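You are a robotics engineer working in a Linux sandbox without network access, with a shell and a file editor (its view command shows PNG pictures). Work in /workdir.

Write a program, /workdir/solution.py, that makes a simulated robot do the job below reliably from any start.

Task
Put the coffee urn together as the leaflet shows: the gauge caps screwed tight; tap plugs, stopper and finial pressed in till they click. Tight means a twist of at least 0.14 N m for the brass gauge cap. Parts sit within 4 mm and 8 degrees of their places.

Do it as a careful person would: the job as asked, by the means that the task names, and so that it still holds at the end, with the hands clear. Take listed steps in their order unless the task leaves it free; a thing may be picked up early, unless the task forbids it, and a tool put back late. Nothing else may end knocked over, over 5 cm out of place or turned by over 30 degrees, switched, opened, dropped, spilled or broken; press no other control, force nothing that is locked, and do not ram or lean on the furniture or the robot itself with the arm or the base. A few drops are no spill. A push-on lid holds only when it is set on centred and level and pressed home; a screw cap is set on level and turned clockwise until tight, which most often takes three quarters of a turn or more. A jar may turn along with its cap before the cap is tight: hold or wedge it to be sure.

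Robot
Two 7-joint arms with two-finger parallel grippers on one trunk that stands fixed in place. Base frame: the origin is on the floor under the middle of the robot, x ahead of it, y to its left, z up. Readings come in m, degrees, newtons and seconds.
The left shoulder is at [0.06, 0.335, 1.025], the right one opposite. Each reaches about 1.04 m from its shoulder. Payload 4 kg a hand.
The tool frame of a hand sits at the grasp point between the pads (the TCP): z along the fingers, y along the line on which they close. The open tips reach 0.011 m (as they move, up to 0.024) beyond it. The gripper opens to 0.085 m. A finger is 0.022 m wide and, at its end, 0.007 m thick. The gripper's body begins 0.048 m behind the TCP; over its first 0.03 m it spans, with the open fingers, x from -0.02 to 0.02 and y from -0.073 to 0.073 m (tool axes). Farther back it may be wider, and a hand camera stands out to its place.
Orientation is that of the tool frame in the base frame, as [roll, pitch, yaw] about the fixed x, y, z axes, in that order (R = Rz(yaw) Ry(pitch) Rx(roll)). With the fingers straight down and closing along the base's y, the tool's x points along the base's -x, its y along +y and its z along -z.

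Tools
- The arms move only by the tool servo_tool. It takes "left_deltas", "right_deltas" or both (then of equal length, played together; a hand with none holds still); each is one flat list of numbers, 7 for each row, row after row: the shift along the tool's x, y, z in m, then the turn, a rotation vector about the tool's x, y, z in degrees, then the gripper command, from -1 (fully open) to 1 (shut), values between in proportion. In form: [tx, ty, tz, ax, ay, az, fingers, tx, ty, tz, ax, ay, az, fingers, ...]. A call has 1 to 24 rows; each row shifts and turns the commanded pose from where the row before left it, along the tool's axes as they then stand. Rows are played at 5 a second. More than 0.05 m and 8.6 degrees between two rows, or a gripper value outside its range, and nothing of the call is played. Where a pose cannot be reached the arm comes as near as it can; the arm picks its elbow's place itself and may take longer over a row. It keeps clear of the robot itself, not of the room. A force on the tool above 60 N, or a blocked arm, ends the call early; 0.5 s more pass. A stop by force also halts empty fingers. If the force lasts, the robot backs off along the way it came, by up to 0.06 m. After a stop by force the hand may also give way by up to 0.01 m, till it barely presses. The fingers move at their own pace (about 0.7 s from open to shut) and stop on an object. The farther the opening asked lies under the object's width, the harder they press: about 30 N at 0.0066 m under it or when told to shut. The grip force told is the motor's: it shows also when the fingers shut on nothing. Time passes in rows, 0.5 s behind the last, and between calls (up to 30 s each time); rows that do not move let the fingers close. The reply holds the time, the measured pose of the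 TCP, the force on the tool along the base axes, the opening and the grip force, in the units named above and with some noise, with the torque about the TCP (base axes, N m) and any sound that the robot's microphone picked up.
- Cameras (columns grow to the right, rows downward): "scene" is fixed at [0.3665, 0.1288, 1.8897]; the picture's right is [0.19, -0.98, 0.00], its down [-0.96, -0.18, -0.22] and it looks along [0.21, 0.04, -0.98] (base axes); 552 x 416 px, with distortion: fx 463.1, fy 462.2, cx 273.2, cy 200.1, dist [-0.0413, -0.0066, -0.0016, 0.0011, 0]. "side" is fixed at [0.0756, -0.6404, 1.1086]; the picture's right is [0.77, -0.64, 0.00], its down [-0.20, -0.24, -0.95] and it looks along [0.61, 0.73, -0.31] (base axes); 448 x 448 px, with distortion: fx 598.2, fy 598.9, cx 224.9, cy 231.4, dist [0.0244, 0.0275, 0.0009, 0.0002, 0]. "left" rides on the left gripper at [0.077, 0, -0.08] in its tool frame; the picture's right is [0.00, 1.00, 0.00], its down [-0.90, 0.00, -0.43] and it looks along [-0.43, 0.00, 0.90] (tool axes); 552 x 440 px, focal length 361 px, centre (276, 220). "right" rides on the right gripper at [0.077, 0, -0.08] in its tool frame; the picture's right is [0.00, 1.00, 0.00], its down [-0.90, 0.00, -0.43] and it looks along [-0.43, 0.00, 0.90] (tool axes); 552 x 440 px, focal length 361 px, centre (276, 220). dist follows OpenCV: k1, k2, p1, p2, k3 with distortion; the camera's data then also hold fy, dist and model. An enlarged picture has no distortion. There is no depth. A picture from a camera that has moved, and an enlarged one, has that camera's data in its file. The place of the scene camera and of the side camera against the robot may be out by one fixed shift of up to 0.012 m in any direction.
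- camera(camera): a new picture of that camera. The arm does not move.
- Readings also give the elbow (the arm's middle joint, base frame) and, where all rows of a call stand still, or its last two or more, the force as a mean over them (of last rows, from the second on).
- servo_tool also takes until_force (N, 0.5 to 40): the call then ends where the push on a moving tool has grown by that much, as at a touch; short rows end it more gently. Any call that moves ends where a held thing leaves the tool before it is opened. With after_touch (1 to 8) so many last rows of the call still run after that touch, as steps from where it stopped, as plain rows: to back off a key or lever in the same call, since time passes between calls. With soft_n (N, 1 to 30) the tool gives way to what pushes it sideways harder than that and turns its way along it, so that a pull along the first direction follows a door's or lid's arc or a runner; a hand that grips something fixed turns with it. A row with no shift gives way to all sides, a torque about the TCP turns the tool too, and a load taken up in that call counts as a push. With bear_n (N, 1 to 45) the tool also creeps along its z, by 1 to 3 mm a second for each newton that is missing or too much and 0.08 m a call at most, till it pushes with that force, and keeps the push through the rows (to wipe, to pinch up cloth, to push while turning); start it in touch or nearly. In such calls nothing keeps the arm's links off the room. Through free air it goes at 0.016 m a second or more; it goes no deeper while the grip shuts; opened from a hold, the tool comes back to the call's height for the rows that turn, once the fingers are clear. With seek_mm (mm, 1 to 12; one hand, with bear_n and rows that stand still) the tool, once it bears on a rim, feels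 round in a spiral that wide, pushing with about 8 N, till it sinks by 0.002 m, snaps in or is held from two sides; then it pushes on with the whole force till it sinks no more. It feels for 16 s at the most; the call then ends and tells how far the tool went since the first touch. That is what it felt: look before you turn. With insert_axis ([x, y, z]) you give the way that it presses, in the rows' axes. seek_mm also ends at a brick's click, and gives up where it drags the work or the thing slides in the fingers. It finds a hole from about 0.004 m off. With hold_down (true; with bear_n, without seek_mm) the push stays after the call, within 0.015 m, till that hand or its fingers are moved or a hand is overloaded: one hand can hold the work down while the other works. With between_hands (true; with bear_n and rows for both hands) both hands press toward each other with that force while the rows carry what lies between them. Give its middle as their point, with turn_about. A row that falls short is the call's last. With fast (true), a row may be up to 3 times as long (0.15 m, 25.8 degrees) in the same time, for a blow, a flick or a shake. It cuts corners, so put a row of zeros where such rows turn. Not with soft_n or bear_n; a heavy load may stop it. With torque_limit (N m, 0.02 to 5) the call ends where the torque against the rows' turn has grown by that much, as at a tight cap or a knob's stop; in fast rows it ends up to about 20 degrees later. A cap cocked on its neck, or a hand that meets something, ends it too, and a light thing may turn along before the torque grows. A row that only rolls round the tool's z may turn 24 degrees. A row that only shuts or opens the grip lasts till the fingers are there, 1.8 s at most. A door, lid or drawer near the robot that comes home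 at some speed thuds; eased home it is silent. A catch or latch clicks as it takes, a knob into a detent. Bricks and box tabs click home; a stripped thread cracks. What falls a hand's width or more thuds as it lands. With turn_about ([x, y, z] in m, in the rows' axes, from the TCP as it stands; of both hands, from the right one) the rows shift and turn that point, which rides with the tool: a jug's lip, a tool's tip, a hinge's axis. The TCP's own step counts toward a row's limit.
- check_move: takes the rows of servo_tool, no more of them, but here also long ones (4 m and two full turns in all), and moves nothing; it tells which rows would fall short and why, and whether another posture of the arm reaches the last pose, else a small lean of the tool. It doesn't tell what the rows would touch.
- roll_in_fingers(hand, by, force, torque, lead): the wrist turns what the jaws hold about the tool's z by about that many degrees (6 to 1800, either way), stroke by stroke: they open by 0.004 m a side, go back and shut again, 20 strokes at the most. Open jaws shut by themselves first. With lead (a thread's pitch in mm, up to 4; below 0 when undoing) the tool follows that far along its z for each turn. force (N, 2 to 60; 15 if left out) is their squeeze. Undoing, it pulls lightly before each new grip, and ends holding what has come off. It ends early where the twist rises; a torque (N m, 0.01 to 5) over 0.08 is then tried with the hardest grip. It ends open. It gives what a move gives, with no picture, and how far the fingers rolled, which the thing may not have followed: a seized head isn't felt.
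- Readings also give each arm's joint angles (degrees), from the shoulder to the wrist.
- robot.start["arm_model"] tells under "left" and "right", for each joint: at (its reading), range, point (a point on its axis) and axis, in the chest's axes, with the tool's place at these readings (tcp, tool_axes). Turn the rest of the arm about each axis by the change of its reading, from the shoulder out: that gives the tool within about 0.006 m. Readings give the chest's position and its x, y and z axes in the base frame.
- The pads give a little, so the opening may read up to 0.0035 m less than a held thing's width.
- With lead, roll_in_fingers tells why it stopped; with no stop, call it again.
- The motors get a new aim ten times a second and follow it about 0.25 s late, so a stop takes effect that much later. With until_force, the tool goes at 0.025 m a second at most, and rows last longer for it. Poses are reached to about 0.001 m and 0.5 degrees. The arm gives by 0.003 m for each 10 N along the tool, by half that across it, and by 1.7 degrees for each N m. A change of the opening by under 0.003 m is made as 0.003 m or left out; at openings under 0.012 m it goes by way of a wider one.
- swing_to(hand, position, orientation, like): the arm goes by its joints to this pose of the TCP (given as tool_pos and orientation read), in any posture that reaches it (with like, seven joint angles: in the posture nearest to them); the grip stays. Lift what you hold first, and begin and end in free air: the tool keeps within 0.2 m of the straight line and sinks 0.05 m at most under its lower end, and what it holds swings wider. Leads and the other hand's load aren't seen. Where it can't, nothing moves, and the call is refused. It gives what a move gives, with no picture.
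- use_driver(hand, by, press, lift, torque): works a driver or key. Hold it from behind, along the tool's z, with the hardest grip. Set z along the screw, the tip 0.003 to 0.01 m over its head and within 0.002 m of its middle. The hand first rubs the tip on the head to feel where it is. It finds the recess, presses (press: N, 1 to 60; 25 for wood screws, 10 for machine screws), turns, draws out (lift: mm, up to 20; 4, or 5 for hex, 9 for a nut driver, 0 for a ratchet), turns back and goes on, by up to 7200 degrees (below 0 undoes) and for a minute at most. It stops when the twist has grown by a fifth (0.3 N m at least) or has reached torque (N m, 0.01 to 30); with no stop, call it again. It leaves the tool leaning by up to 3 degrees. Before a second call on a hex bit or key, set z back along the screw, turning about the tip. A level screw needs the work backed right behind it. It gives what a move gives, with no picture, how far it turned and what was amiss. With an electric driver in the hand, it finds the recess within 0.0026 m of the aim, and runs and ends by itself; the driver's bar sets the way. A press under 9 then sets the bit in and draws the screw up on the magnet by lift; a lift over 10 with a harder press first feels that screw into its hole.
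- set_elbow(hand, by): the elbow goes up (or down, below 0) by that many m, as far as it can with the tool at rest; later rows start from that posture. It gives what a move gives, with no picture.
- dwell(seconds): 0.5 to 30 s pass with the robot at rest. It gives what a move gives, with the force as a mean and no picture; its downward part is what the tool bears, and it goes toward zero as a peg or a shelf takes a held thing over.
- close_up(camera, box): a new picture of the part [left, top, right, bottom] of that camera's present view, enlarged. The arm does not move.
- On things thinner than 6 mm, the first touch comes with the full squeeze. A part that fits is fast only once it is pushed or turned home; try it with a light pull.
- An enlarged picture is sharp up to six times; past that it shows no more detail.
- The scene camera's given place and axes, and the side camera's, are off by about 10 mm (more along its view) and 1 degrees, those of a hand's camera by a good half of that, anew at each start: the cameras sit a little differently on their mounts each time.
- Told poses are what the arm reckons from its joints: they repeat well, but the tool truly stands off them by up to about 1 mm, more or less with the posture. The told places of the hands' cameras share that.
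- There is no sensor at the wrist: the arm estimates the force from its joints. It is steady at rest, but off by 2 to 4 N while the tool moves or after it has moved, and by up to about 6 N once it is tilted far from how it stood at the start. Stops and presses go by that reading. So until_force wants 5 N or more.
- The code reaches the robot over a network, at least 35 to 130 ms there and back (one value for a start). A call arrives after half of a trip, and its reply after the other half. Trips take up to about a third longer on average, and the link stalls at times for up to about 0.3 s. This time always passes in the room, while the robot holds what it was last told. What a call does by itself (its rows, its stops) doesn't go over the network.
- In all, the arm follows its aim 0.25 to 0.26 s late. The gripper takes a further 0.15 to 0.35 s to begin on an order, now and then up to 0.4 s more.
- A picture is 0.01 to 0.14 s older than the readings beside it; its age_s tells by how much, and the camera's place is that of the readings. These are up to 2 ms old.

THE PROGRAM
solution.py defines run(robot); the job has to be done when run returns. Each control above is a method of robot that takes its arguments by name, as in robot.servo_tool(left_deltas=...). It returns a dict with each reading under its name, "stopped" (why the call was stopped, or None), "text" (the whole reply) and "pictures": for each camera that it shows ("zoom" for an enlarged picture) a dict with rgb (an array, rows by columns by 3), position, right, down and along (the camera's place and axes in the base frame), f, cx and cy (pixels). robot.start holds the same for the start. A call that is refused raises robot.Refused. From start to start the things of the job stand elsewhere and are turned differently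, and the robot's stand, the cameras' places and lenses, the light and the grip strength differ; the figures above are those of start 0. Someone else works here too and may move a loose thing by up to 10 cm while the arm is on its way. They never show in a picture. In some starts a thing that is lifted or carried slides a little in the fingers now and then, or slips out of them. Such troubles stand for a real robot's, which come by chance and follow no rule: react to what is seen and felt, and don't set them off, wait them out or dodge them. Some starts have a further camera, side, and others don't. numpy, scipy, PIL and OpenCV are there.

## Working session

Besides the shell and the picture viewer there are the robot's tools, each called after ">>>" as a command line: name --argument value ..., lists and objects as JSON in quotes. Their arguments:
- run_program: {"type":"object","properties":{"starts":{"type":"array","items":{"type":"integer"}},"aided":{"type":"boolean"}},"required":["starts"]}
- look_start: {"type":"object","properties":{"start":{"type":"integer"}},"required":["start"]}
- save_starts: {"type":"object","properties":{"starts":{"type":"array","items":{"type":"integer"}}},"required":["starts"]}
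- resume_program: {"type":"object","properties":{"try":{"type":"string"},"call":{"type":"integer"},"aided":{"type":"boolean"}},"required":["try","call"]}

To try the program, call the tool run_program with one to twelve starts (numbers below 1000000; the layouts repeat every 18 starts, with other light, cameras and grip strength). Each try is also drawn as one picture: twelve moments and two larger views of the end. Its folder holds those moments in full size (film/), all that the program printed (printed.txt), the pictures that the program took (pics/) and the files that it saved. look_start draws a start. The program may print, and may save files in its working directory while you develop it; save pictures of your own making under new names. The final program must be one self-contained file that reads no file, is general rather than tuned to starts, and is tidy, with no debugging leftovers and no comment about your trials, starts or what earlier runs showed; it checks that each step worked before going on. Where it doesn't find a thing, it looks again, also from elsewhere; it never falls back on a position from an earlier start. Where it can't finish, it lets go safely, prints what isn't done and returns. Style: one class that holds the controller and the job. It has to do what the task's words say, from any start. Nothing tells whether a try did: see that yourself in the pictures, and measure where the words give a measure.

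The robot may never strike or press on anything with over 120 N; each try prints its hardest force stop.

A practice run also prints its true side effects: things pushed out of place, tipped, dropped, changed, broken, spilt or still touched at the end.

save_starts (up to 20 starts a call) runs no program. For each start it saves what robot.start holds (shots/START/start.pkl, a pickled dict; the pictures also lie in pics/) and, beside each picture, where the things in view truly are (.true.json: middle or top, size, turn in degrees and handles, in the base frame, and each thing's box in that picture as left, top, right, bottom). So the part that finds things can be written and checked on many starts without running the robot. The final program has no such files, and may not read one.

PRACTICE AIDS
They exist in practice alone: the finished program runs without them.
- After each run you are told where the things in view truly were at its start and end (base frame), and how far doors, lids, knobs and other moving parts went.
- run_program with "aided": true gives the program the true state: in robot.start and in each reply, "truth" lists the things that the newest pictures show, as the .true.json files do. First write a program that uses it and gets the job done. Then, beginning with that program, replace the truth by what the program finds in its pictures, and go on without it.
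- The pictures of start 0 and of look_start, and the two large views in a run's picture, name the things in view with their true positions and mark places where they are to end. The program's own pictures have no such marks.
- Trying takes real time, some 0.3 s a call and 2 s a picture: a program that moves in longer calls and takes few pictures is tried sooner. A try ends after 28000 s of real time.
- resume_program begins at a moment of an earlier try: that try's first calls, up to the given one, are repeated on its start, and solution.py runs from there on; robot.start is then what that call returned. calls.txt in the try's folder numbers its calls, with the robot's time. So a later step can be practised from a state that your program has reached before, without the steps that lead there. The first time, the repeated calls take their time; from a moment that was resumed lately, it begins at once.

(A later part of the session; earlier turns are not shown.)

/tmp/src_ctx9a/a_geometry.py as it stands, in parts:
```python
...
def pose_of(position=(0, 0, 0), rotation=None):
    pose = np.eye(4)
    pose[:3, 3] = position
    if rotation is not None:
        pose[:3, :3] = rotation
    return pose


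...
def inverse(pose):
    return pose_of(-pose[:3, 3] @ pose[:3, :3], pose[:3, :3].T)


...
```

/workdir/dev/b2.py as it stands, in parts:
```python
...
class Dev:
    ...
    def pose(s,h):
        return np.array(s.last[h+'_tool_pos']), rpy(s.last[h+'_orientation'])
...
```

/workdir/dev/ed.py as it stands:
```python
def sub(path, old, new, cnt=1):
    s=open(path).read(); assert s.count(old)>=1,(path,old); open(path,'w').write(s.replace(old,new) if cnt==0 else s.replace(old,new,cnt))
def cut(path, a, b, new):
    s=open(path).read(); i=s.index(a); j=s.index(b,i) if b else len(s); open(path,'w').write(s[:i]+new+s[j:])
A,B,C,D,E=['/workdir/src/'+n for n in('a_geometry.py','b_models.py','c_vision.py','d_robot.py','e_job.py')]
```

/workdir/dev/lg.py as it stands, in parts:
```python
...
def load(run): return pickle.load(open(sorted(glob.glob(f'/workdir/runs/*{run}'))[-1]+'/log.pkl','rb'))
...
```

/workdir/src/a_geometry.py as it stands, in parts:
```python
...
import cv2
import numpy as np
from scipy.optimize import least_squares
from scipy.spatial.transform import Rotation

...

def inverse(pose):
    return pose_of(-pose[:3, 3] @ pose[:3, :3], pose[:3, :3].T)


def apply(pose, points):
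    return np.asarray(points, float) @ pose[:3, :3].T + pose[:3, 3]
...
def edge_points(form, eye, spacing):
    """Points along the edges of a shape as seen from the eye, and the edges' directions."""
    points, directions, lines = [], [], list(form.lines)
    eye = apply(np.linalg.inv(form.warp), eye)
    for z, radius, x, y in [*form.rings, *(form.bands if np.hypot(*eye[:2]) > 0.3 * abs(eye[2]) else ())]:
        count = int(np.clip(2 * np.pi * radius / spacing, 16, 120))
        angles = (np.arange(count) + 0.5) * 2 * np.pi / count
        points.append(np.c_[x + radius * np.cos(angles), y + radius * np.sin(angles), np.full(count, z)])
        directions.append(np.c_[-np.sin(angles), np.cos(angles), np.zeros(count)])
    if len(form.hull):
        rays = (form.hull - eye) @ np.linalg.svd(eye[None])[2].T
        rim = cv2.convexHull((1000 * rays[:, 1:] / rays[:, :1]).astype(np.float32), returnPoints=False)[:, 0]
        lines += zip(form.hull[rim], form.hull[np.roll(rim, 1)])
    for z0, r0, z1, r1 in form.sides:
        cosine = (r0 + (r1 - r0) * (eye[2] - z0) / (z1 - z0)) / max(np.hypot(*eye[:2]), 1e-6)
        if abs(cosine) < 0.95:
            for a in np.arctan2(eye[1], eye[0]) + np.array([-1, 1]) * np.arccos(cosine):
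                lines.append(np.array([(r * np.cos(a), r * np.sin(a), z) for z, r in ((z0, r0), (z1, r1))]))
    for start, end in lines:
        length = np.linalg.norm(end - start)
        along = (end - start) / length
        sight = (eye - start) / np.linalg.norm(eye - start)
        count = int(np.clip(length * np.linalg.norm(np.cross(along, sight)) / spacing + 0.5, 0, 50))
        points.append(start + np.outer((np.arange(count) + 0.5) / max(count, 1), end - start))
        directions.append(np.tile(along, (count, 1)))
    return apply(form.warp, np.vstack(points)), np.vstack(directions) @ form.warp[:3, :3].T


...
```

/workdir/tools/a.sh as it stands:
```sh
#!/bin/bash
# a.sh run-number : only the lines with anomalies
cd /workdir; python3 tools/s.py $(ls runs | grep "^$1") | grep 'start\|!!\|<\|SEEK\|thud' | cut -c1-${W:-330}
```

```bash
cd /workdir; tools/o.sh 055_start128 | awk '/pick basket/{f=1} f' | head -120; cat tools/o.sh; cat dev/hooks.py
```

```text
   pick basket left 0.00 20.50 15.00 150.00
#575 t=1029 l [707.4 488.3 832.0] e[-0.3 0.7 -1.6][-0.2 0.3 -0.1] F[1.7 -0.4 0.1] w=20.8  p163
   before [-0.3 -0.3 0] 0.77 
#577 t=1030 l [708.0 486.6 819.1] e[0.6 -0.7 0.4][0.2 -0.1 0] F[2.2 -0.7 0.1] w=20.8 
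#578 t=1032 l [707.4 487.6 793.8] e[0 0.3 0.1][0.2 -0.1 0] F[2.7 -1.5 1.6] w=20.8 
#579 t=1034 l [707.3 487.4 794.0]  F[2.7 -0.6 1.2] w=4.0 g=38.4 
#580 t=1036 l [707.3 487.5 834.0] e[-0.1 0.2 0.3][-0.2 0 0] F[1.7 -1.1 -1.6] w=4.0 g=38.2  p164
   grip 0.70 
   place 0.00 -15.00
#583 t=1042 l [721.6 154.3 1030.2] e[0 -0.4 0][-0.1 -0.2 0.1] F[1.0 0.5 0.4] w=4.0 g=38.3  p165
   grip 0.74 
#585 t=1044 l [719.9 156.0 1012.7] e[-0.3 0.9 1.2][0.1 -0.1 -0.1] F[2.6 0.9 0.1] w=4.0 g=38.0  p166
   grip 0.72 
#587 t=1047 l [720.5 154.7 1008.5] e[0.3 -0.4 -0.9][0.1 -0.1 -0.1] F[2.5 0.8 0.6] w=4.0 g=37.9 
#588 t=1048 l [720.5 155.3 997.2] e[0.3 0.2 -0.2][-0.4 0.4 -0.1] F[2.3 0.5 1.0] w=4.0 g=38.3 
#589 t=1050 l [719.7 155.2 978.2] e[-0.5 0.1 0.8][0.4 -0.1 -0.1] F[0.4 -0.7 -0.6] w=4.0 g=38.2 
#590 t=1051 l [720.7 155.0 959.0] e[0.5 -0.1 0.1][-0.1 -0.1 0.4] F[1.1 0.7 -0.4] w=4.0 g=38.3 
   height -1.43 
#591 t=1052 l [720.8 155.0 959.0]  F[1.3 0.6 0.4] w=20.8 
#592 t=1054 l [720.5 155.0 1000.8] e[-0.3 0 -0.2][0 0 0] F[2.1 -0.2 1.3] w=20.8  p167
#594 t=1057 l [614.9 184.3 1015.2] e[0.6 0.7 -0.6][-0.1 -0.1 -0.1] F[1.7 0.9 0.7] w=20.8  p168
   seated basket [0.1 0.8 -1.0] 0.76 0.72 
#597 t=1060 l [574.0 386.7 1091.3] e[0.1 -0.1 0.3][-0.3 -0.1 -0.5] F[2.8 -0.8 -1.6] w=84.8  p169
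   pick spreader left 4.76 31 15.00 160.00
#600 t=1064 l [549.3 443.0 793.8] e[-0.8 1.1 -0.3][0.2 0.2 0.3] F[1.1 0.4 -0.8] w=30.7  p170
   before [0.6 -1.2 0.6] 0.63 
#602 t=1065 l [551.2 440.7 779.9] e[0.5 0 0.2][-0.2 0.1 -0.2] F[2.0 0.5 -0.4] w=30.7 
#603 t=1067 l [549.9 440.7 754.5] e[-0.8 0 -0.2][0.1 -0.2 0.2] F[1.6 0.3 0.1] w=30.7 
#604 t=1068 l [549.9 440.7 754.6]  F[1.6 0.5 0.4] w=17.5 g=41.8 
#605 t=1070 l [551.5 440.6 794.7] e[0.8 -0.1 0][0.2 0.1 0.2] F[2.8 -0.4 -2.8] w=17.5 g=41.8  p171
   grip 0.66 
   place 5.62 0.00
#608 t=1077 l [712.5 111.1 1005.3] e[-1.3 -0.6 -0.1][0 0.1 -0.3] F[0.5 1.4 -0.1] w=17.5 g=41.7  p172
   grip 0.70 
   base basket [0.5 -0.7 0] -14.74 0.70
#610 t=1079 l [712.7 111.7 987.8] e[-0.1 0.1 0.5][0.2 0 0.2] F[0.8 0 0.5] w=17.5 g=41.7  p173
   grip 0.75 
   base basket [1.8 -0.7 0.1] -15.03 0.61
#612 t=1081 l [715.6 111.1 988.1] e[0.5 -0.1 -0.3][-0.4 0 0] F[0.6 -0.2 0.4] w=17.5 g=42.0 
#613 t=1082 l [715.3 111.7 976.1] e[0.2 0.5 -0.3][0.2 0.1 0] F[1.7 -0.5 0.7] w=17.5 g=41.4 
#614 t=1083 l [715.2 110.6 978.5] e[0.1 -0.6 0.1][0.2 0 0] F[2.1 0.2 0.1] w=17.5 g=41.6 
#615 t=1085 l [715.1 111.3 960.5] e[0 0.1 0.6][-0.2 -0.3 0] F[1.2 -0.2 0.1] w=17.5 g=41.5 
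   height -0.94 
#616 t=1086 l [715.1 111.1 960.4]  F[0.8 0.1 0.3] w=25.1 
#617 t=1088 l [715.3 111.8 1002.8] e[0.2 0.7 0.4][0 0 0] F[0.7 0.4 -0.2] w=25.1  p174
#619 t=1090 l [608.9 141.3 1018.0] e[-0.5 -0.2 0.2][0 -0.1 0] F[2.1 0.8 0.3] w=25.1  p175
   seated spreader [2.7 -3.4 -3.0] 0.37 0.04 
Trying again: the spreader does not sit as it should.
#621 t=1092 l [610.2 141.3 1120.3] e[1.3 0 0.3][0 0.1 0.1] F[1.1 -0.1 -0.2] w=25.1 
#622 t=1095 lswing [470.3 409.9 1120.0] e[0.3 -0.1 0][0 0 -0.1] F[2.1 -0.8 0.2] w=25.1 
#624 t=1097 r [573.0 -174.4 1095.1] e[-0.4 0.6 -0.9][0 0.4 -0.1] F[-0.3 2.0 -1.5]  p176 p177
   lead spreader [652.7 37.2 740.2] 0.21  p178
   lead spreader [736.0 28.5 740.2] 0.04 
#629 t=1101 r [666.5 -301.0 1043.7] e[1.1 -0.4 0.6][0.1 -0.2 0.2] F[0.3 3.0 0.7]  p179 p180
   examined spreader [642.1 63.1 751.4] 29.87 (0.11 0.21) False 
#633 t=1108 r [593.4 100.7 1106.2] e[0 0.7 0.2][-0.2 0.3 0] F[0.3 1.6 0.8]  p181 p182
   lead spreader [719.8 110.0 951.5] 0.64  p183
   lead spreader [900.7 339.0 740.7] 0.12  p184
   lead spreader [895.0 422.3 740.7] 0.06 
#639 t=1112 r [750.4 29.1 1085.5] e[0.2 -1.2 0.3][0.3 -0.4 -0.2] F[0.5 1.5 0.7]  p185 p186
   examined spreader [717.3 110.5 939.9] 0.00 (0.78 0.79) True 
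   pick spreader left 1.53 31 -15.40 150.00
#642 t=1118 r [737.3 21.9 1120.6] e[0.1 1.2 0.6][0 0 0] F[-0.6 1.4 0.6] 
#643 t=1122 rswing [469.6 -270.4 1120.2] e[-0.4 -0.4 0.2][0.1 -0.1 0] F[0.8 1.9 0.4] 
#645 t=1126 l [709.9 113.0 1003.3] e[-0.1 0.5 0.7][0 0.2 0.1] F[0.2 1.5 0.4] w=31.4  p187
   before [0.7 -0.4 0.3] 0.76 
#647 t=1127 l [710.6 112.5 987.8] e[0 0.4 -0.1][0 -0.3 0.1] F[1.2 1.4 -0.3] w=31.4 
#648 t=1129 l [711.0 112.4 962.9] e[0.4 0.3 0][0 0.2 0.1] F[2.2 0.5 0.4] w=31.4 
#649 t=1130 l [711.0 112.3 963.2]  F[2.6 0.3 0.6] w=17.5 g=42.0 
#650 t=1132 l [710.5 111.6 1003.0] e[-0.1 -0.5 0.1][0 0.2 0.1] F[2.3 0.9 -0.4] w=17.5 g=42.4  p188
   grip 0.70 
   place 0.03 0.00
#653 t=1134 l [713.8 112.1 1013.8] e[-0.4 0.3 -0.5][0 -0.4 -0.3] F[1.4 -0.2 0.3] w=17.5 g=42.0  p189
   grip 0.66 
#655 t=1136 l [712.2 111.7 994.6] e[-0.2 -0.2 0][0.1 0 0.1] F[0 -1.2 0.2] w=17.5 g=41.9  p190
   grip 0.71 
   base basket [-3.0 3.2 -0.3] -15.91 0.62
#657 t=1138 l [710.8 116.0 1003.9] e[0 0 0.5][-0.1 0 0.4] F[2.0 -0.4 0.2] w=17.5 g=41.6 
#658 t=1140 l [711.3 115.7 991.1] e[0.5 -0.3 -0.3][-0.1 0 -0.2] F[0.7 -0.1 1.3] w=17.5 g=41.9 
#659 t=1141 l [710.6 115.9 994.1] e[-0.2 -0.1 0.7][-0.1 0 -0.2] F[1.6 -0.2 0.5] w=17.5 g=41.7 
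#660 t=1142 l [710.7 116.8 973.9] e[-0.1 0.8 -1.0][0.4 0.1 -0.1] F[1.3 1.5 1.1] w=17.5 g=42.0 
   height -2.53 
#661 t=1144 l [710.8 116.8 974.2]  F[1.3 1.8 1.6] w=25.1 
#662 t=1146 l [710.7 116.1 1016.4] e[-0.1 -0.7 0.2][0 0.1 0] F[1.8 1.1 0.6] w=25.1  p191
#664 t=1148 l [606.3 151.9 1031.3] e[-0.2 0.6 -0.1][0 -0.1 0.1] F[1.7 -0.3 1.6] w=25.1  p192
   seated spreader [0.9 -2.5 7.0] 0.13 0.03 
Trying again: the spreader does not sit as it should.
#667 t=1150 l [593.9 111.6 1101.7] e[0 -0.2 0.7][-0.2 0.2 0] F[1.8 -0.1 1.2]  p193 p194
   lead spreader [717.7 114.3 964.0] 0.55  p195
   lead spreader [897.8 336.1 740.7] 0.11  p196
   lead spreader [900.7 422.3 740.7] 0.10  p197
   lead spreader [943.8 373.5 740.7] 0.20 
#674 t=1154 l [758.8 175.7 1079.8] e[0.1 0.2 -0.3][0.2 -0.1 0.1] F[1.8 -0.7 -0.2]  p198 p199
   examined spreader [716.8 114.9 934.8] 0.00 (0.78 0.74) True 
   pick spreader left 5.81 31 -15.28 150.00
#678 t=1160 l [709.6 115.9 998.2] e[0.2 -1.0 0.7][-0.2 0 0] F[1.0 0.1 0.1] w=31.4  p200
   before [0.6 0 0.3] 0.82 
#680 t=1161 l [709.6 117.3 982.4] e[-0.5 0.4 -0.4][-0.2 0 0] F[2.3 0 0.1] w=31.4 
#681 t=1163 l [710.2 116.5 957.9] e[0.1 -0.4 0.1][0.3 0 0] F[1.8 -0.3 0.4] w=31.4 
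#682 t=1164 l [710.2 116.5 957.9]  F[2.0 -0.6 0.7] w=17.5 g=41.8 
#683 t=1166 l [710.7 117.8 997.8] e[0.6 0.9 0][-0.2 0.2 -0.1] F[1.9 -0.7 -1.3] w=17.5 g=41.6  p201
   grip 0.72 
Trying again: there is no room to put the spreader in as it is held. p202
#687 t=1173 l [612.5 370.2 795.8] e[-0.1 0.4 0.8][0.1 -0.3 0.1] F[1.9 -0.1 1.3] w=17.5 g=41.9 
#688 t=1176 l [612.5 369.5 755.3] e[-0.1 -0.3 1.3][0.1 0.1 0.1] F[0.8 -0.6 3.7] w=17.5 g=41.9 
#689 t=1177 l [612.2 369.5 754.1]  F[1.5 -0.1 0.2] w=25.1 
   ! set down 0.00 29.61 
#690 t=1179 l [612.3 370.4 794.6] e[-0.3 0.6 -0.4][-0.2 0.1 -0.2] F[3.3 0.2 -0.8] w=25.1 
Trying again: the spreader has to be taken anew.
#692 t=1182 l [723.3 371.6 1064.1] e[-0.4 -0.2 0.4][-0.1 0 -0.1] F[1.5 0.5 0.1] w=84.8  p203 p204
   lead spreader [617.5 371.5 732.4] 0.53  p205
   lead spreader [897.9 335.5 739.0] 0.14  p206
   lead spreader [900.8 418.9 739.0] 0.12  p207
   lead spreader [886.4 582.7 739.0] 0.04  p208
   lead spreader [889.3 490.7 739.0] 0.07 
#700 t=1186 l [594.5 111.2 1099.7] e[0.6 -0.6 -1.3][0 -0.4 0.1] F[1.7 -0.1 -0.6] w=84.8  p209 p210
   examined spreader [618.4 370.6 732.4] 0.00 (0.55 0.42) True 
   pick spreader left 6.41 31 30.63 150.00
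#704 t=1194 l [609.8 367.8 795.5] e[-2.0 1.1 0.3][0.1 0.3 0.2] F[2.3 -0.6 0.5] w=30.7  p211
   before [1.7 -0.4 0.1] 0.57 
#!/bin/bash
# o.sh run-suffix: the run's log without the joint angles
R=$(ls -d /workdir/runs/*$1 | tail -1); grep -v '^  File\|^    ' $R/out.txt | sed 's/ j=\[[^]]*\]//; s/ g=0\.[0-9]//; s/ w=85\..//; s/-0\.0\b/0/g; s/\b0\.0\b/0/g; s/.stopped in row [0-9]* ([a-z]* hand): the force on the tool changed[^"]*"/STOP/' | awk '/^   pic /{printf "%s", " p"$2; next} {printf "\n%s", $0} END{print ""}' | cut -c1-${W:-220}


# ---- development hooks
import pickle, time, contextlib, traceback
np.set_printoptions(precision=2, suppress=True, linewidth=200)
NAMES={'pot':'inner coffee pot','basket':'brass filter basket','spreader':'water spreader','lid':'domed urn lid','tray':'urn drip tray','grid':'black drip grid','glass':'gauge glass','seal':'orange gauge seal','finial':'brass finial','cap':'brass gauge cap','blue plug':'blue tap plug','red plug':'red tap plug','stopper':'black filler stopper'}
HALF={'pot':60,'basket':30.5,'spreader':13,'lid':45,'tray':10,'grid':14,'glass':52,'seal':4.5,'finial':18.5,'cap':14,'blue plug':21,'red plug':21,'stopper':14}
def _fmt(x):
    if isinstance(x,(float,np.floating)): return f'{x:.2f}'
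    if isinstance(x,np.ndarray): return '['+' '.join(f'{v:.1f}' for v in x.ravel())+']'
    if isinstance(x,(list,tuple)): return '('+' '.join(_fmt(v) for v in x)+')'
    return str(x)
def _note(self,*a): print('  ',*[_fmt(x) for x in a],flush=True)
def _trace(self,hand,goal,r,tag=''):
    T=self.tool(hand); e=''
    if goal is not None: e='e'+_fmt(T[:3,3]-goal[:3,3])+_fmt(Rotation.from_matrix(T[:3,:3]@goal[:3,:3].T).as_rotvec(degrees=True))
    extra=[l[:150] for l in r['text'].split('\n') if l.strip() and not l.startswith(('left_','right_','chest','t:')) and 'joints allow' not in l]
    print(f"#{self.n} t={r['t']:.0f} {hand[0]}{tag} {_fmt(T[:3,3])} {e} F{_fmt(np.array(r[hand+'_wrist_force']))} w={self.width(hand):.1f} g={r[hand+'_gripper_force']} j={np.round(r[hand+'_joint angles']).astype(int).tolist()} {extra or ''}".replace(', ',','),flush=True)
def _keep(self,view):
    view.index=len(self.views); view.marks=[]; view.truth=self.truth; view.width=self.width(view.hand); view.n=self.n; view.white=self.whites[view.hand]; view.things=[altered(t) for t in self.things]; view.table=self.table; self.views.append(view); print(f'   pic {view.index} #{self.n}')
    for v in self.views[:-6]:
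        for k in('tone','smooth','fields','hues'): v.__dict__.pop(k,None) if v.index<len(self.views)-30 else None
def _mark(self,view,form,pose,others,q):
    view.marks.append(([k for k,f in [*SHAPES.items(),*FALLEN_SHAPES.items()] if f is form][0],pose,q,pixels(view,pose,outline(view,form,pose,6*pixel_size(view,pose),others)[0]).astype(np.float32)))
def _true(self,kind,pose,rel=False):
    c=[t for t in self.truth or [] if t['name']==NAMES.get(kind)]
    if not c: return ''
    mid=apply(pose,(0,0,HALF[kind])); t=min(c,key=lambda t:np.linalg.norm(np.array(t['centre'])*1000-mid)); p=np.array(t['centre'])*1000
    return f"| true-est {_fmt(p-mid)} tilt {abs(round(t['tilt']-lean_of(pose))) if lean_of(pose)>20 else min(t['tilt'],180-t['tilt']) if kind in REVERSIBLE else t['tilt']}"+(f" at {_fmt(p-(717,110,720))} z {_fmt(np.array(t['foot_top_z'])*1000-720)} yaw {t['yaw']}" if rel else '')
_call=UrnBuilder.call
CAP=[1500]
def _call2(self,control,**k):
    if time.time()-self.began>CAP[0]: raise KeyboardInterrupt('time cap')
    t=time.time(); r=_call(self,control,**k); self.n+=1
    s=self.spent.setdefault(control,[0,0]); s[0]+=1; s[1]+=time.time()-t
    if r.get('truth'): self.truth=r['truth']
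    return r
UrnBuilder.note=_note; UrnBuilder.trace=_trace; UrnBuilder.keep=_keep; UrnBuilder.mark=_mark; UrnBuilder.true=_true; UrnBuilder.call=_call2
def run(robot):
    b=UrnBuilder(robot); b.views=[]; b.began=time.time(); b.n=0; b.spent={}; b.truth=robot.start.get('truth'); t=time.time()
    with open('out.txt','w') as f, contextlib.redirect_stdout(f):
        try: b.build()
        except (Exception,KeyboardInterrupt): print(traceback.format_exc())
        print('spent',{k:(v[0],round(v[1])) for k,v in b.spent.items()},round(time.time()-t),'cpu',round(time.process_time()))
        pickle.dump([{**{k:v for k,v in vars(v).items() if k not in('tone','smooth','fields','hues','gripper','rgb')},'png':cv2.imencode('.png',v.rgb)[1]} for v in b.views],open('log.pkl','wb'))
    print(*[l[:200] for l in open('out.txt').read().split('\n') if l and not l.startswith(('#','  '))][-12:],sep='\n')
```

```bash
cd /workdir; python3 tools/pv.py 055_start128 172:176 189:193 c=4 s=0.85; tools/o.sh 055_start128 | awk '/pick basket/{f=1} f' | sed -n 120,175p
```

```text
   before [1.7 -0.4 0.1] 0.57 
#706 t=1196 l [614.0 366.1 781.0] e[0.5 -0.2 0.8][0.1 -0.1 -0.1] F[1.3 -0.8 0.3] w=30.7 
#707 t=1198 l [612.7 367.0 754.9] e[-0.8 0.7 -0.3][0.1 0 -0.2] F[1.9 -0.9 0.4] w=30.7 
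#708 t=1199 l [613.4 366.9 755.1]  F[1.3 -0.8 -0.3] w=17.5 g=41.8 
#709 t=1201 l [613.5 365.7 795.2] e[0 -0.6 0][0.1 0 -0.1] F[1.9 0.3 -1.4] w=17.5 g=41.5  p212
   grip 0.60 
   place 4.35 0.00
#712 t=1207 l [715.8 116.8 1030.8] e[1.2 0.6 0.1][-0.1 0 0.4] F[1.7 0.5 -0.8] w=17.5 g=41.8  p213
   grip 0.58 
#714 t=1209 l [709.7 116.6 1000.3] e[-0.3 0.2 -0.1][0.2 -0.1 -0.2] F[1.7 0.2 -0.7] w=17.5 g=41.7  p214
   grip 0.68 
#716 t=1211 l [709.6 116.6 998.4] e[-0.4 0.3 0.2][-0.4 0.3 -0.2] F[2.1 0.3 0.3] w=17.5 g=41.7 
#717 t=1212 l [710.2 115.9 986.2] e[0.2 -0.4 0][0.2 -0.2 0.3] F[2.0 0.3 -0.6] w=17.5 g=41.8 
#718 t=1213 l [710.2 116.9 988.9] e[0.2 0.6 0.7][0.2 -0.2 0.3] F[1.4 -0.8 -2.4] w=17.5 g=41.4 
#719 t=1215 l [710.1 115.6 969.3] e[0.1 -0.7 -0.4][0.2 0.3 -0.2] F[1.8 0.1 -0.3] w=17.5 g=41.5 
   height -1.90 
#720 t=1217 l [710.1 116.0 969.4]  F[1.6 0.1 -0.5] w=25.1 
#721 t=1219 l [710.1 115.6 1011.5] e[0 -0.4 0.1][0 0 0] F[1.1 -0.4 -0.6] w=25.1  p215
#723 t=1221 l [605.8 152.1 1026.3] e[-0.3 0.7 -0.2][0 0 0] F[1.0 -0.3 0] w=25.1  p216
   seated spreader [1.3 -2.6 7.1] 0.15 0.04 
Trying again: the spreader does not sit as it should.
#726 t=1224 l [723.7 371.7 1064.0] e[0 -0.1 0.3][-0.1 -0.2 -0.3] F[0.7 -0.6 0.8]  p217 p218
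   lead spreader [897.9 335.5 739.0] 0.11  p219
   lead spreader [900.8 416.0 739.0] 0.12  p220
   lead spreader [886.4 576.9 739.0] 0.05 
#732 t=1228 l [595.0 110.9 1100.4] e[1.1 -0.9 -0.6][0.2 0.2 0.3] F[3.3 0.8 -0.1]  p221 p222
   examined spreader [908.8 412.2 752.3] 16.49 (0.19 0.07) False 
#736 t=1232 l [594.5 111.2 1100.5] e[0.6 -0.6 -0.5][0.1 0.2 -0.2] F[1.6 1.0 -0.7]  p223 p224
   examined spreader [890.8 328.8 761.8] 58.98 (0.24 0.13) True 
#740 t=1239 l [657.9 516.6 1038.1] e[-1.1 1.3 -0.1][-0.2 -0.3 0.1] F[1.5 -0.2 0.7]  p225 p226
   lead spreader [899.4 332.8 738.1] 0.19  p227
   lead spreader [902.3 413.3 738.1] 0.13  p228
   lead spreader [922.4 666.2 738.1] 0.17  p229
   lead spreader [887.9 577.1 738.1] 0.06  p230
   lead spreader [890.8 488.0 738.1] 0.08 
#748 t=1244 l [594.1 110.4 1100.9] e[0.2 -1.4 -0.1][0.3 0 0.3] F[2.3 0.6 0.7]  p231 p232
   examined spreader [887.4 349.1 771.4] 49.69 (0.14 0.04) False 
#752 t=1250 l [724.7 372.1 1061.6] e[1.0 0.3 -2.1][-0.4 0.2 -0.4] F[1.7 0.5 -0.2]  p233 p234
   examined spreader [892.5 656.0 764.7] 32.30 (0.14 0.12) False 
#756 t=1257 l [759.1 174.4 1079.1] e[0.4 -1.1 -1.0][0.3 0.1 0.1] F[1.4 -0.1 -0.4]  p235 p236
   examined spreader [908.5 417.3 774.5] 43.52 (0.13 0.04) False 
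#759 t=1262 l [758.5 174.9 1120.6] e[-0.6 0.5 0.6][0 -0.1 0] F[2.2 1.8 -1.5] 
#760 t=1265 lswing [469.6 409.9 1120.0] e[-0.4 -0.1 0][-0.3 0.1 0] F[3.1 -0.1 -0.1] 
#762 t=1268 r [724.3 -160.9 1068.3] e[0.7 -0.9 -0.5][0 0 0.1] F[-0.7 1.2 -0.5]  p237 p238
   lead spreader [757.2 37.7 739.0] 0.03 
#766 t=1271 r [665.0 -300.8 1043.3] e[-0.4 -0.2 0.2][-0.2 0 -0.2] F[0.6 4.1 1.8]  p239 p240
   lead spreader [750.0 29.0 738.2] 0.06  p241
   lead spreader [655.2 31.9 738.2] 0.21 
#771 t=1276 r [483.6 -148.7 1049.4] e[0 1.3 0.6][-0.1 -0.2 0] F[1.3 1.8 0]  p242 p243
   examined spreader [641.3 66.8 744.3] 17.49 (0.21 0.17) False 
#774 t=1281 r [483.6 -148.9 1120.1] e[0 -0.2 0.1][0.1 0 0] F[-1.1 2.4 0.2] 
#775 t=1283 rswing [469.8 -270.4 1120.4] e[-0.2 -0.4 0.4][-0.1 -0.2 0.2] F[1.3 2.1 1.0] 
#777 t=1285 l [483.5 361.6 1043.7] e[-0.2 -0.2 0][0.4 0.1 0] F[2.9 0.2 0.2]  p244
#780 t=1288 l [759.5 176.7 1081.0] e[0.8 1.2 0.9][0 -0.1 0.3] F[2.0 -0.7 0.4]  p245 p246
   lead spreader [717.7 114.3 964.0] 0.65  p247
   lead spreader [895.9 338.7 739.9] 0.11  p248
```

View /workdir/v/a.png

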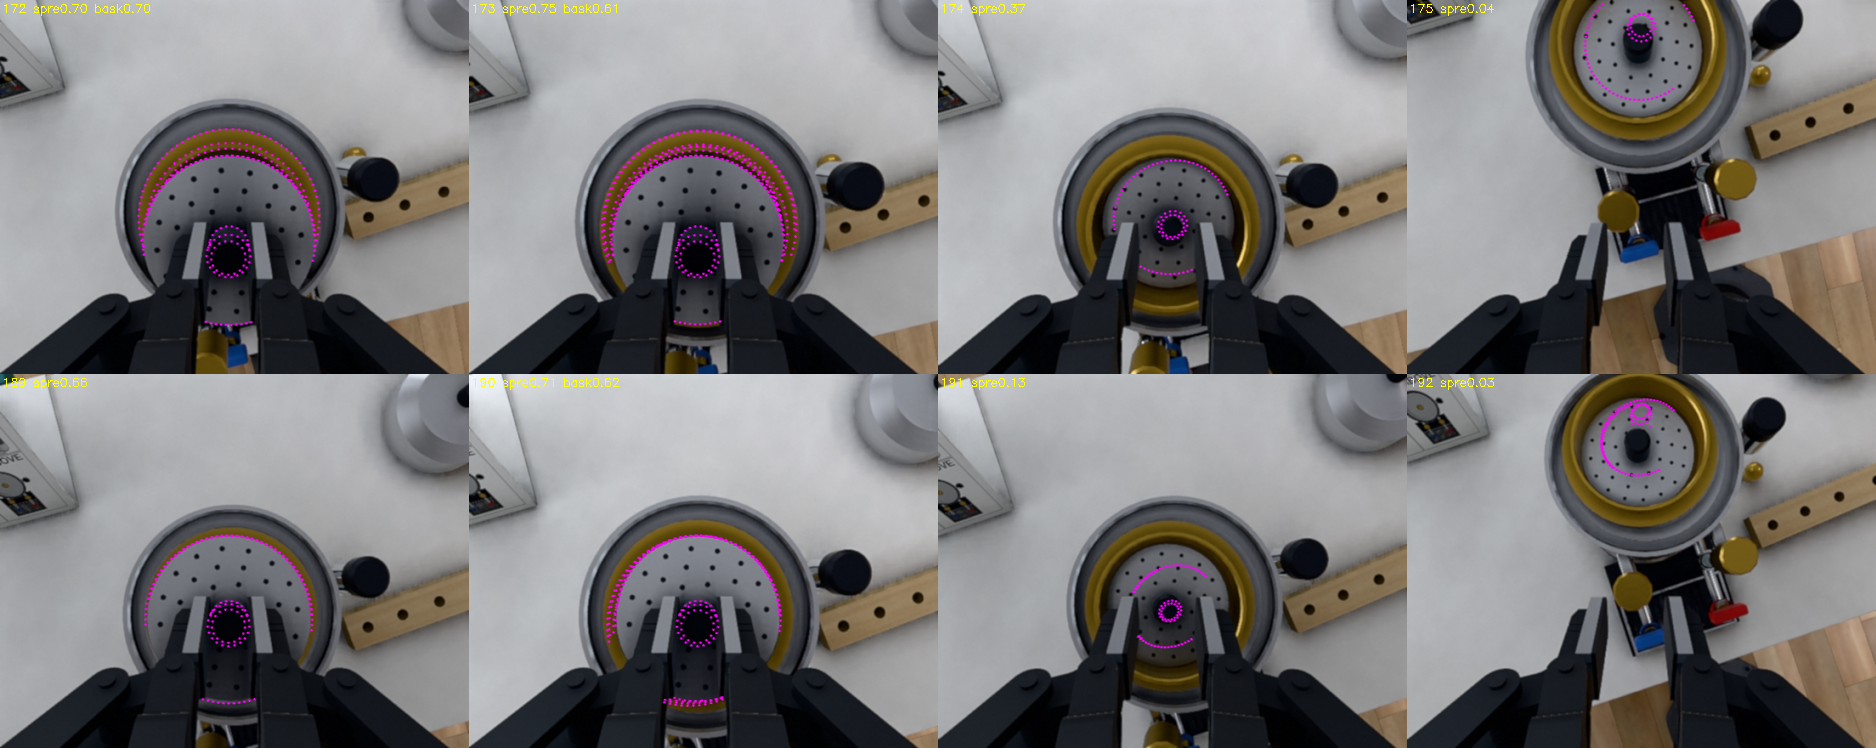

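```bash
cd /workdir; cat > /tmp/det.py <<'E'
import pickle,sys,glob,numpy as np
for d in sorted(glob.glob('runs/05[1235]_start*')):
    try: L=pickle.load(open(d+'/log.pkl','rb'))
    except Exception as e: print(d,'-'); continue
    out=[]
    for i in (len(L)//2,len(L)*3//4,len(L)-1):
        out.append({t.kind[:4]:float('%.1e'%np.abs(t.pose[:3,:3].T@t.pose[:3,:3]-np.eye(3)).max()) for t in L[i]['things'] if t.kind in('urn','basket','lid')})
    print(d,len(L),out)
E
python3 /tmp/det.py
```

```text
runs/051_start119 141 [{'urn': 4.8e-12, 'bask': 0.0, 'lid': 0.0}, {'urn': 2.6e-06, 'bask': 0.0, 'lid': 0.0}, {'urn': 2.6e-06, 'bask': 2e-05, 'lid': 2e-05}]
runs/051_start120 158 [{'urn': 6.2e-12, 'bask': 0.0, 'lid': 0.0}, {'urn': 1.1e-06, 'bask': 0.0, 'lid': 0.0}, {'urn': 1.1e-06, 'bask': 1.1e-05, 'lid': 8.8e-06}]
runs/051_start121 140 [{'urn': 5.4e-12, 'bask': 0.0, 'lid': 0.0}, {'urn': 2.9e-06, 'bask': 0.0, 'lid': 0.0}, {'urn': 2.9e-06, 'bask': 3e-05, 'lid': 1.8e-05}]
runs/051_start122 191 [{'urn': 2.7e-11, 'bask': 0.0, 'lid': 0.0}, {'urn': 4.8e-06, 'bask': 0.0, 'lid': 0.0}, {'urn': 0.0012, 'bask': 0.0097, 'lid': 0.01}]
runs/052_start123 -
runs/052_start124 -
runs/052_start125 -
runs/052_start126 -
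runs/053_start123 150 [{'urn': 6.5e-12, 'bask': 0.0, 'lid': 0.0}, {'urn': 3.4e-06, 'bask': 0.0, 'lid': 0.0}, {'urn': 1e-05, 'bask': 9.3e-05, 'lid': 9.3e-05}]
runs/053_start124 140 [{'urn': 1.4e-11, 'bask': 0.0, 'lid': 0.0}, {'urn': 7.6e-06, 'bask': 0.0, 'lid': 0.0}, {'urn': 7.6e-06, 'bask': 6.9e-05, 'lid': 6.9e-05}]
runs/053_start125 199 [{'urn': 6e-15, 'bask': 0.0, 'lid': 0.0}, {'urn': 2.9e-08, 'bask': 0.0, 'lid': 0.0}, {'urn': 7.1e-06, 'bask': 6.6e-05, 'lid': 6.2e-05}]
runs/055_start123 143 [{'urn': 7.2e-12, 'bask': 0.0, 'lid': 0.0}, {'urn': 3.8e-06, 'bask': 0.0, 'lid': 0.0}, {'urn': 3.8e-06, 'bask': 3.4e-05, 'lid': 3.4e-05}]
runs/055_start125 153 [{'urn': 8.5e-12, 'bask': 0.0, 'lid': 0.0}, {'urn': 1.5e-06, 'bask': 0.0, 'lid': 0.0}, {'urn': 1.5e-06, 'bask': 1.2e-05, 'lid': 9.6e-06}]
runs/055_start127 147 [{'urn': 3e-12, 'bask': 0.0, 'lid': 0.0}, {'urn': 1.6e-06, 'bask': 0.0, 'lid': 0.0}, {'urn': 1.6e-06, 'bask': 1.2e-05, 'lid': 9.9e-06}]
runs/055_start128 454 [{'urn': 0.038, 'bask': 0.85, 'lid': 0.0}, {'urn': 0.038, 'bask': 0.85, 'lid': 0.0}, {'urn': 0.038, 'lid': 0.0}]
```

```bash
cd /workdir; cat > /tmp/e.py <<'E'
exec(open('/workdir/dev/ed.py').read())
sub(A,'''def inverse(pose):
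    return pose_of(-pose[:3, 3] @ pose[:3, :3], pose[:3, :3].T)


''','')
sub(A,'''import numpy as np
from scipy''','''import numpy as np
from numpy.linalg import inv as inverse
from scipy''')
E
python3 /tmp/e.py; sed -i 's/np\.linalg\.inv(/inverse(/g' src/*.py; grep -n "inv(" src/*.py | head; tools/a.sh 055 | grep -v start128 | head -60; tools/o.sh 055_start125 | awk '/pick finial/{f=1} f' | head -50
```

```text
055_start123 B0.67
p38 grid l c16 T50 b0.64 g0.85 <slid [0.1 0.0 2.5] 1.02> g0.84 B0.68 g0.89 B0.60 h1.2
p123 spreader l c8 T20 b0.28 g0.49 <slid [-2.0 -0.2 0.3] 0.35> g0.74 B0.69 g0.76 B0.61 h0.6 S[1.3 -0.2 4.9] 0.47 0.45
p130 lid r c1 T35 b0.60 g0.62 g0.65 g0.66 h3.2 SEEK h-0.1 S[0.2 -0.5 -0.4] 0.70 0.69
p137 finial r c1 T35 b0.81 g0.80 g0.81 B0.67 g0.78 B0.68 h1.3 *snap S[0.1 0.2 0.2] 0.86 0.67 !! The coffee urn is put together.
055_start125 B0.66
p50 red plug r c2 T45 b0.58 g0.62 g0.55 B0.69 g0.53 h14.4 SEEK h4.9 *snap S[0 0 -1.0] 0.70 0.63
p73 seal r c11 T30 b0.85 g0.64 g0.61 B0.70 g0.69 B0.68 h0.0 <#239 the held thing left the tool> S[1.0 -1.8 7.0] 0.69 0.64
p110 pot l c4 T30 b0.63 g0.59 g0.54 <slid [-5.8 15.3 -8.8] 7.23> g0.56 h-1.3 S[0 -0.7 -1.9] 0.64 0.66
p117 basket l c1 T30 b0.76 g0.65 <slid [-0.8 4.1 -2.7] 3.42> g0.67 g0.69 h-1.1 S[-0.2 -0.5 -1.8] 0.74 0.76
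p138 finial r c1 T35 b0.72 !! Trying again: the fingers did not get round the finial.
p147 finial r c4 T35 b0.77 g0.71 g0.73 B0.63 g0.65 B0.66 h2.3 *snap S[0.7 0 0] 0.86 0.61 !! The coffee urn is put together.
055_start127 B0.66
p48 blue plug r c5 T45 b0.70 g0.54 g0.38 B0.68 g0.42 B0.62 h18.4 SEEK h8.0 SEEK *snap S[-0.7 -1.3 -0.9] 0.66 0.73
p113 pot l c6 T30 b0.73 g0.58 <slid [0.5 -0.4 -2.0] 0.60> g0.59 g0.62 h-0.7 S[-0.3 0.7 -1.4] 0.65 0.62
p127 spreader l c8 T20 b0.45 g0.59 g0.71 <slid [0.3 0.6 -4.7] 2.04> B0.71 g0.78 B0.65 h2.0 S[0 0.1 -0.1] 0.46 0.75
p134 lid r c1 T35 b0.57 g0.53 g0.55 g0.55 h3.3 SEEK h0.1 S[-0.2 -0.4 0.2] 0.64 0.65
p141 finial r c2 T35 b0.81 g0.67 g0.62 B0.60 g0.66 B0.63 h1.4 *snap S[0.8 0.6 0.2] 0.85 0.68 !! The coffee urn is put together.
p70 seal r c11 T30 b0.85 g0.69 g0.64 B0.71 g0.69 B0.73 h0.0 <! 18.80> !! Trying again: the seal got stuck on the end of the glass. <! set down 0.00 30.12> !! Trying again: the seal has to be taken anew.
p85 seal r c11 T22 b0.85 g0.70 g0.66 B0.73 g0.69 B0.77 h0.0 <! 18.20> !! Trying again: the seal got stuck on the end of the glass. <! set down 0.00 22.31> !! Trying again: the seal has to be taken anew.
p102 seal r c11 T22 b0.87 g0.70 g0.66 B0.71 g0.66 B0.71 h0.0 <! 18.20> !! Trying again: the seal got stuck on the end of the glass. <! set down 0.00 22.24> !! Trying again: the seal has to be taken anew.
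p116 seal r c11 T22 b0.87 g0.70 g0.68 B0.72 g0.69 B0.70 h0.0 <! 18.20> !! Trying again: the seal got stuck on the end of the glass. <! set down 0.00 22.36> !! Trying again: the seal has to be taken anew.
p170 spreader l c5 T20 b0.63 g0.66 g0.70 B0.70 g0.75 B0.61 h-0.9 S[2.7 -3.4 -3.0] 0.37 0.04 !! Trying again: the spreader does not sit as it should.
p187 spreader l c2 T30 b0.76 g0.70 g0.66 g0.71 B0.62 h-2.5 S[0.9 -2.5 7.0] 0.13 0.03 !! Trying again: the spreader does not sit as it should.
p200 spreader l c6 T30 b0.82 g0.72 !! Trying again: there is no room to put the spreader in as it is held. <! set down 0.00 29.61> !! Trying again: the spreader has to be taken anew.
p211 spreader l c6 T30 b0.57 g0.60 g0.58 g0.68 h-1.9 S[1.3 -2.6 7.1] 0.15 0.04 !! Trying again: the spreader does not sit as it should.
p251 spreader l c6 T30 b0.81 g0.72 g0.62 g0.71 h-1.6 S[3.3 -2.7 11.0] 0.12 0.09 !! Trying again: the spreader does not sit as it should.
p282 spreader l c6 T30 b0.83 g0.71 !! Trying again: there is no room to put the spreader in as it is held. <! set down 0.00 29.53> !! Trying again: the spreader has to be taken anew.
p289 spreader l c7 T30 b0.42 g0.57 <slid [0.1 0.0 -4.0] 0.56> !! Trying again: there is no room to put the spreader in as it is held. <! set down 0.00 29.54> !! Trying again: the spreader has to be taken anew.
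p299 spreader l c7 T30 b0.48 g0.59 <slid [0.5 -0.4 -2.0] 2.53> !! Trying again: there is no room to put the spreader in as it is held. <! set down 0.00 27.71> !! Trying again: the spreader has to be taken anew.
p311 spreader l c7 T30 b0.56 g0.56 g0.63 g0.70 h-1.0 S[-0.8 -2.6 8.0] 0.12 0.02 !! Trying again: the spreader does not sit as it should.
p336 spreader l c6 T30 b0.84 g0.72 g0.60 g0.71 h-2.1 S[0.3 -2.3 8.0] 0.14 0.04 !! Trying again: the spreader does not sit as it should.
p348 spreader l c6 T30 b0.82 g0.72 g0.61 g0.71 B0.03 !! Trying again: the basket is not to be seen where it was. <! set down 0.00 29.77> !! Trying again: there is no room to take the basket. !! Trying again: there is no room to take the basket. !! Trying again: there is no room to take the basket. !! Trying again: there is no ro
   pick finial right 1.24 37.50 30.00 145.00
#483 t=867 r [702.1 -69.7 796.1] e[0.3 -0.6 0.2][0.2 0 -0.3] F[2.3 1.6 -1.2] w=37.4  p138
   before [-1.0 -0.5 0] 0.72 
#485 t=868 r [700.7 -68.8 780.7] e[-0.1 0.8 -0.2][0.1 0.1 0.2] F[3.4 1.3 -0.9] w=37.4 
#486 t=870 r [701.1 -70.1 756.3] e[0.3 -0.5 0.4][-0.4 0 0.2] F[1.4 1.2 -0.6] w=37.4 
#487 t=872 r [701.1 -70.1 756.4]  F[1.4 1.2 -0.6] w=0 g=25.6 
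#488 t=873 r [701.1 -70.2 756.4]  F[1.5 1.2 -0.6] w=38.2 
#489 t=875 r [700.7 -69.9 795.4] e[-0.1 -0.3 -0.5][0 -0.2 -0.3] F[2.4 1.5 -2.4] w=38.2 
Trying again: the fingers did not get round the finial.
#491 t=878 r [571.0 -162.4 1103.9] e[-0.4 0 0.4][-0.1 0.2 -0.1] F[3.0 0.4 -2.1]  p139 p140
   lead finial [762.5 -87.5 738.0] 0.76  p141
   lead finial [676.1 32.6 909.5] 0.07  p142
   lead finial [696.8 22.6 913.7] 0.09  p143
   lead finial [657.7 45.5 909.5] 0.09  p144
   lead finial [700.8 -12.2 917.8] 0.04 
#499 t=884 r [739.8 38.9 1092.9] e[-0.5 0.5 0.3][0.1 -0.3 0.4] F[2.1 1.3 -2.0]  p145 p146
   examined finial [762.2 -86.4 738.7] 4.66 (0.64 0.76) True 
   pick finial right 3.83 37.50 58.15 145.00
#503 t=892 r [758.7 -90.5 797.2] e[-0.1 0.2 0.1][-0.1 0.2 0] F[0.9 1.2 -1.4] w=37.4  p147
   before [0 0 -0.1] 0.77 
#505 t=894 r [758.6 -90.7 781.8] e[-0.3 -0.1 -0.2][-0.1 0.2 0] F[2.2 1.6 -1.2] w=37.4 
#506 t=896 r [758.6 -90.5 756.8] e[-0.3 0.1 -0.2][-0.1 -0.2 0] F[0.4 0.7 -1.2] w=37.4 
#507 t=897 r [758.7 -90.6 757.0]  F[0.4 0.6 -1.0] w=24.5 g=35.7 
#508 t=899 r [758.9 -91.0 797.3] e[0 -0.4 0.3][0.3 0 0.1] F[2.2 1.7 -2.3] w=24.5 g=35.7  p148
   grip 0.71 
   place 1.18 0.00
#512 t=907 r [712.2 106.8 1059.0] e[1.4 0.6 -0.9][-0.2 -0.2 -0.1] F[1.8 1.2 -2.3] w=24.5 g=36.4  p149
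   grip 0.73 
   base lid [-0.2 0 -0.1] 29.97 0.63
#514 t=909 r [709.8 106.1 1043.3] e[-0.7 0.1 0.4][-0.1 0.3 -0.1] F[1.8 0.8 -2.4] w=24.5 g=36.0  p150
   grip 0.65 
   base lid [0 0 0.2] 29.97 0.66
#516 t=910 r [711.0 106.0 1041.2] e[0.3 -0.1 0.2][0.4 -0.2 -0.2] F[1.9 0.1 -3.2] w=24.5 g=35.4 
#517 t=911 r [710.5 105.5 1028.8] e[-0.2 -0.6 -0.2][0 0.2 0.4] F[1.4 0 -1.8] w=24.5 g=36.0 
#518 t=912 r [710.8 105.7 1028.3] e[0.1 -0.4 3.8][-0.2 -0.4 -0.2] F[0.9 -1.0 1.5] w=24.5 g=35.9 
   height 2.29 
#519 t=915 r [711.2 106.0 1026.1] e[0.5 -0.1 28.1][0.8 -1.8 -0.1] F[-0.4 0.2 0.6] w=24.5 g=36.2 ['heard: snap',STOP]
#520 t=916 r [712.3 106.0 1024.8]  F[1.4 0.6 -1.8] w=31.7 
#521 t=918 r [711.5 106.8 1067.6] e[-0.8 0.8 0.8][0 0 0] F[2.4 2.0 -2.6] w=31.7  p151
#523 t=920 r [615.8 51.0 1082.4] e[-0.3 -1.1 -0.2][0.1 -0.1 0] F[2.6 1.2 -2.2] w=31.7  p152
   seated finial [0.7 0 0] 0.86 0.61 
The coffee urn is put together.
#525 t=922 lswing [470.0 410.0 1119.8] e[0 0 -0.2][-0.2 -0.1 0.1] F[0.4 -0.7 1.0] w=24.5 
#526 t=923 r [615.9 51.6 1120.6] e[-0.1 0.1 0.6][0 0 0] F[2.2 0.8 -2.8] w=31.7 
#527 t=925 rswing [470.1 -270.6 1119.7] e[0.1 -0.6 -0.3][0.1 -0.1 -0.1] F[3.6 1.0 -0.8] w=31.7 
spent {'servo_tool': (291, 310), 'swing_to': (13, 22), 'check_move': (66, 22), 'camera': (127, 61), 'close_up': (26, 22), 'roll_in_fingers': (4, 149)} 752 cpu 121
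```

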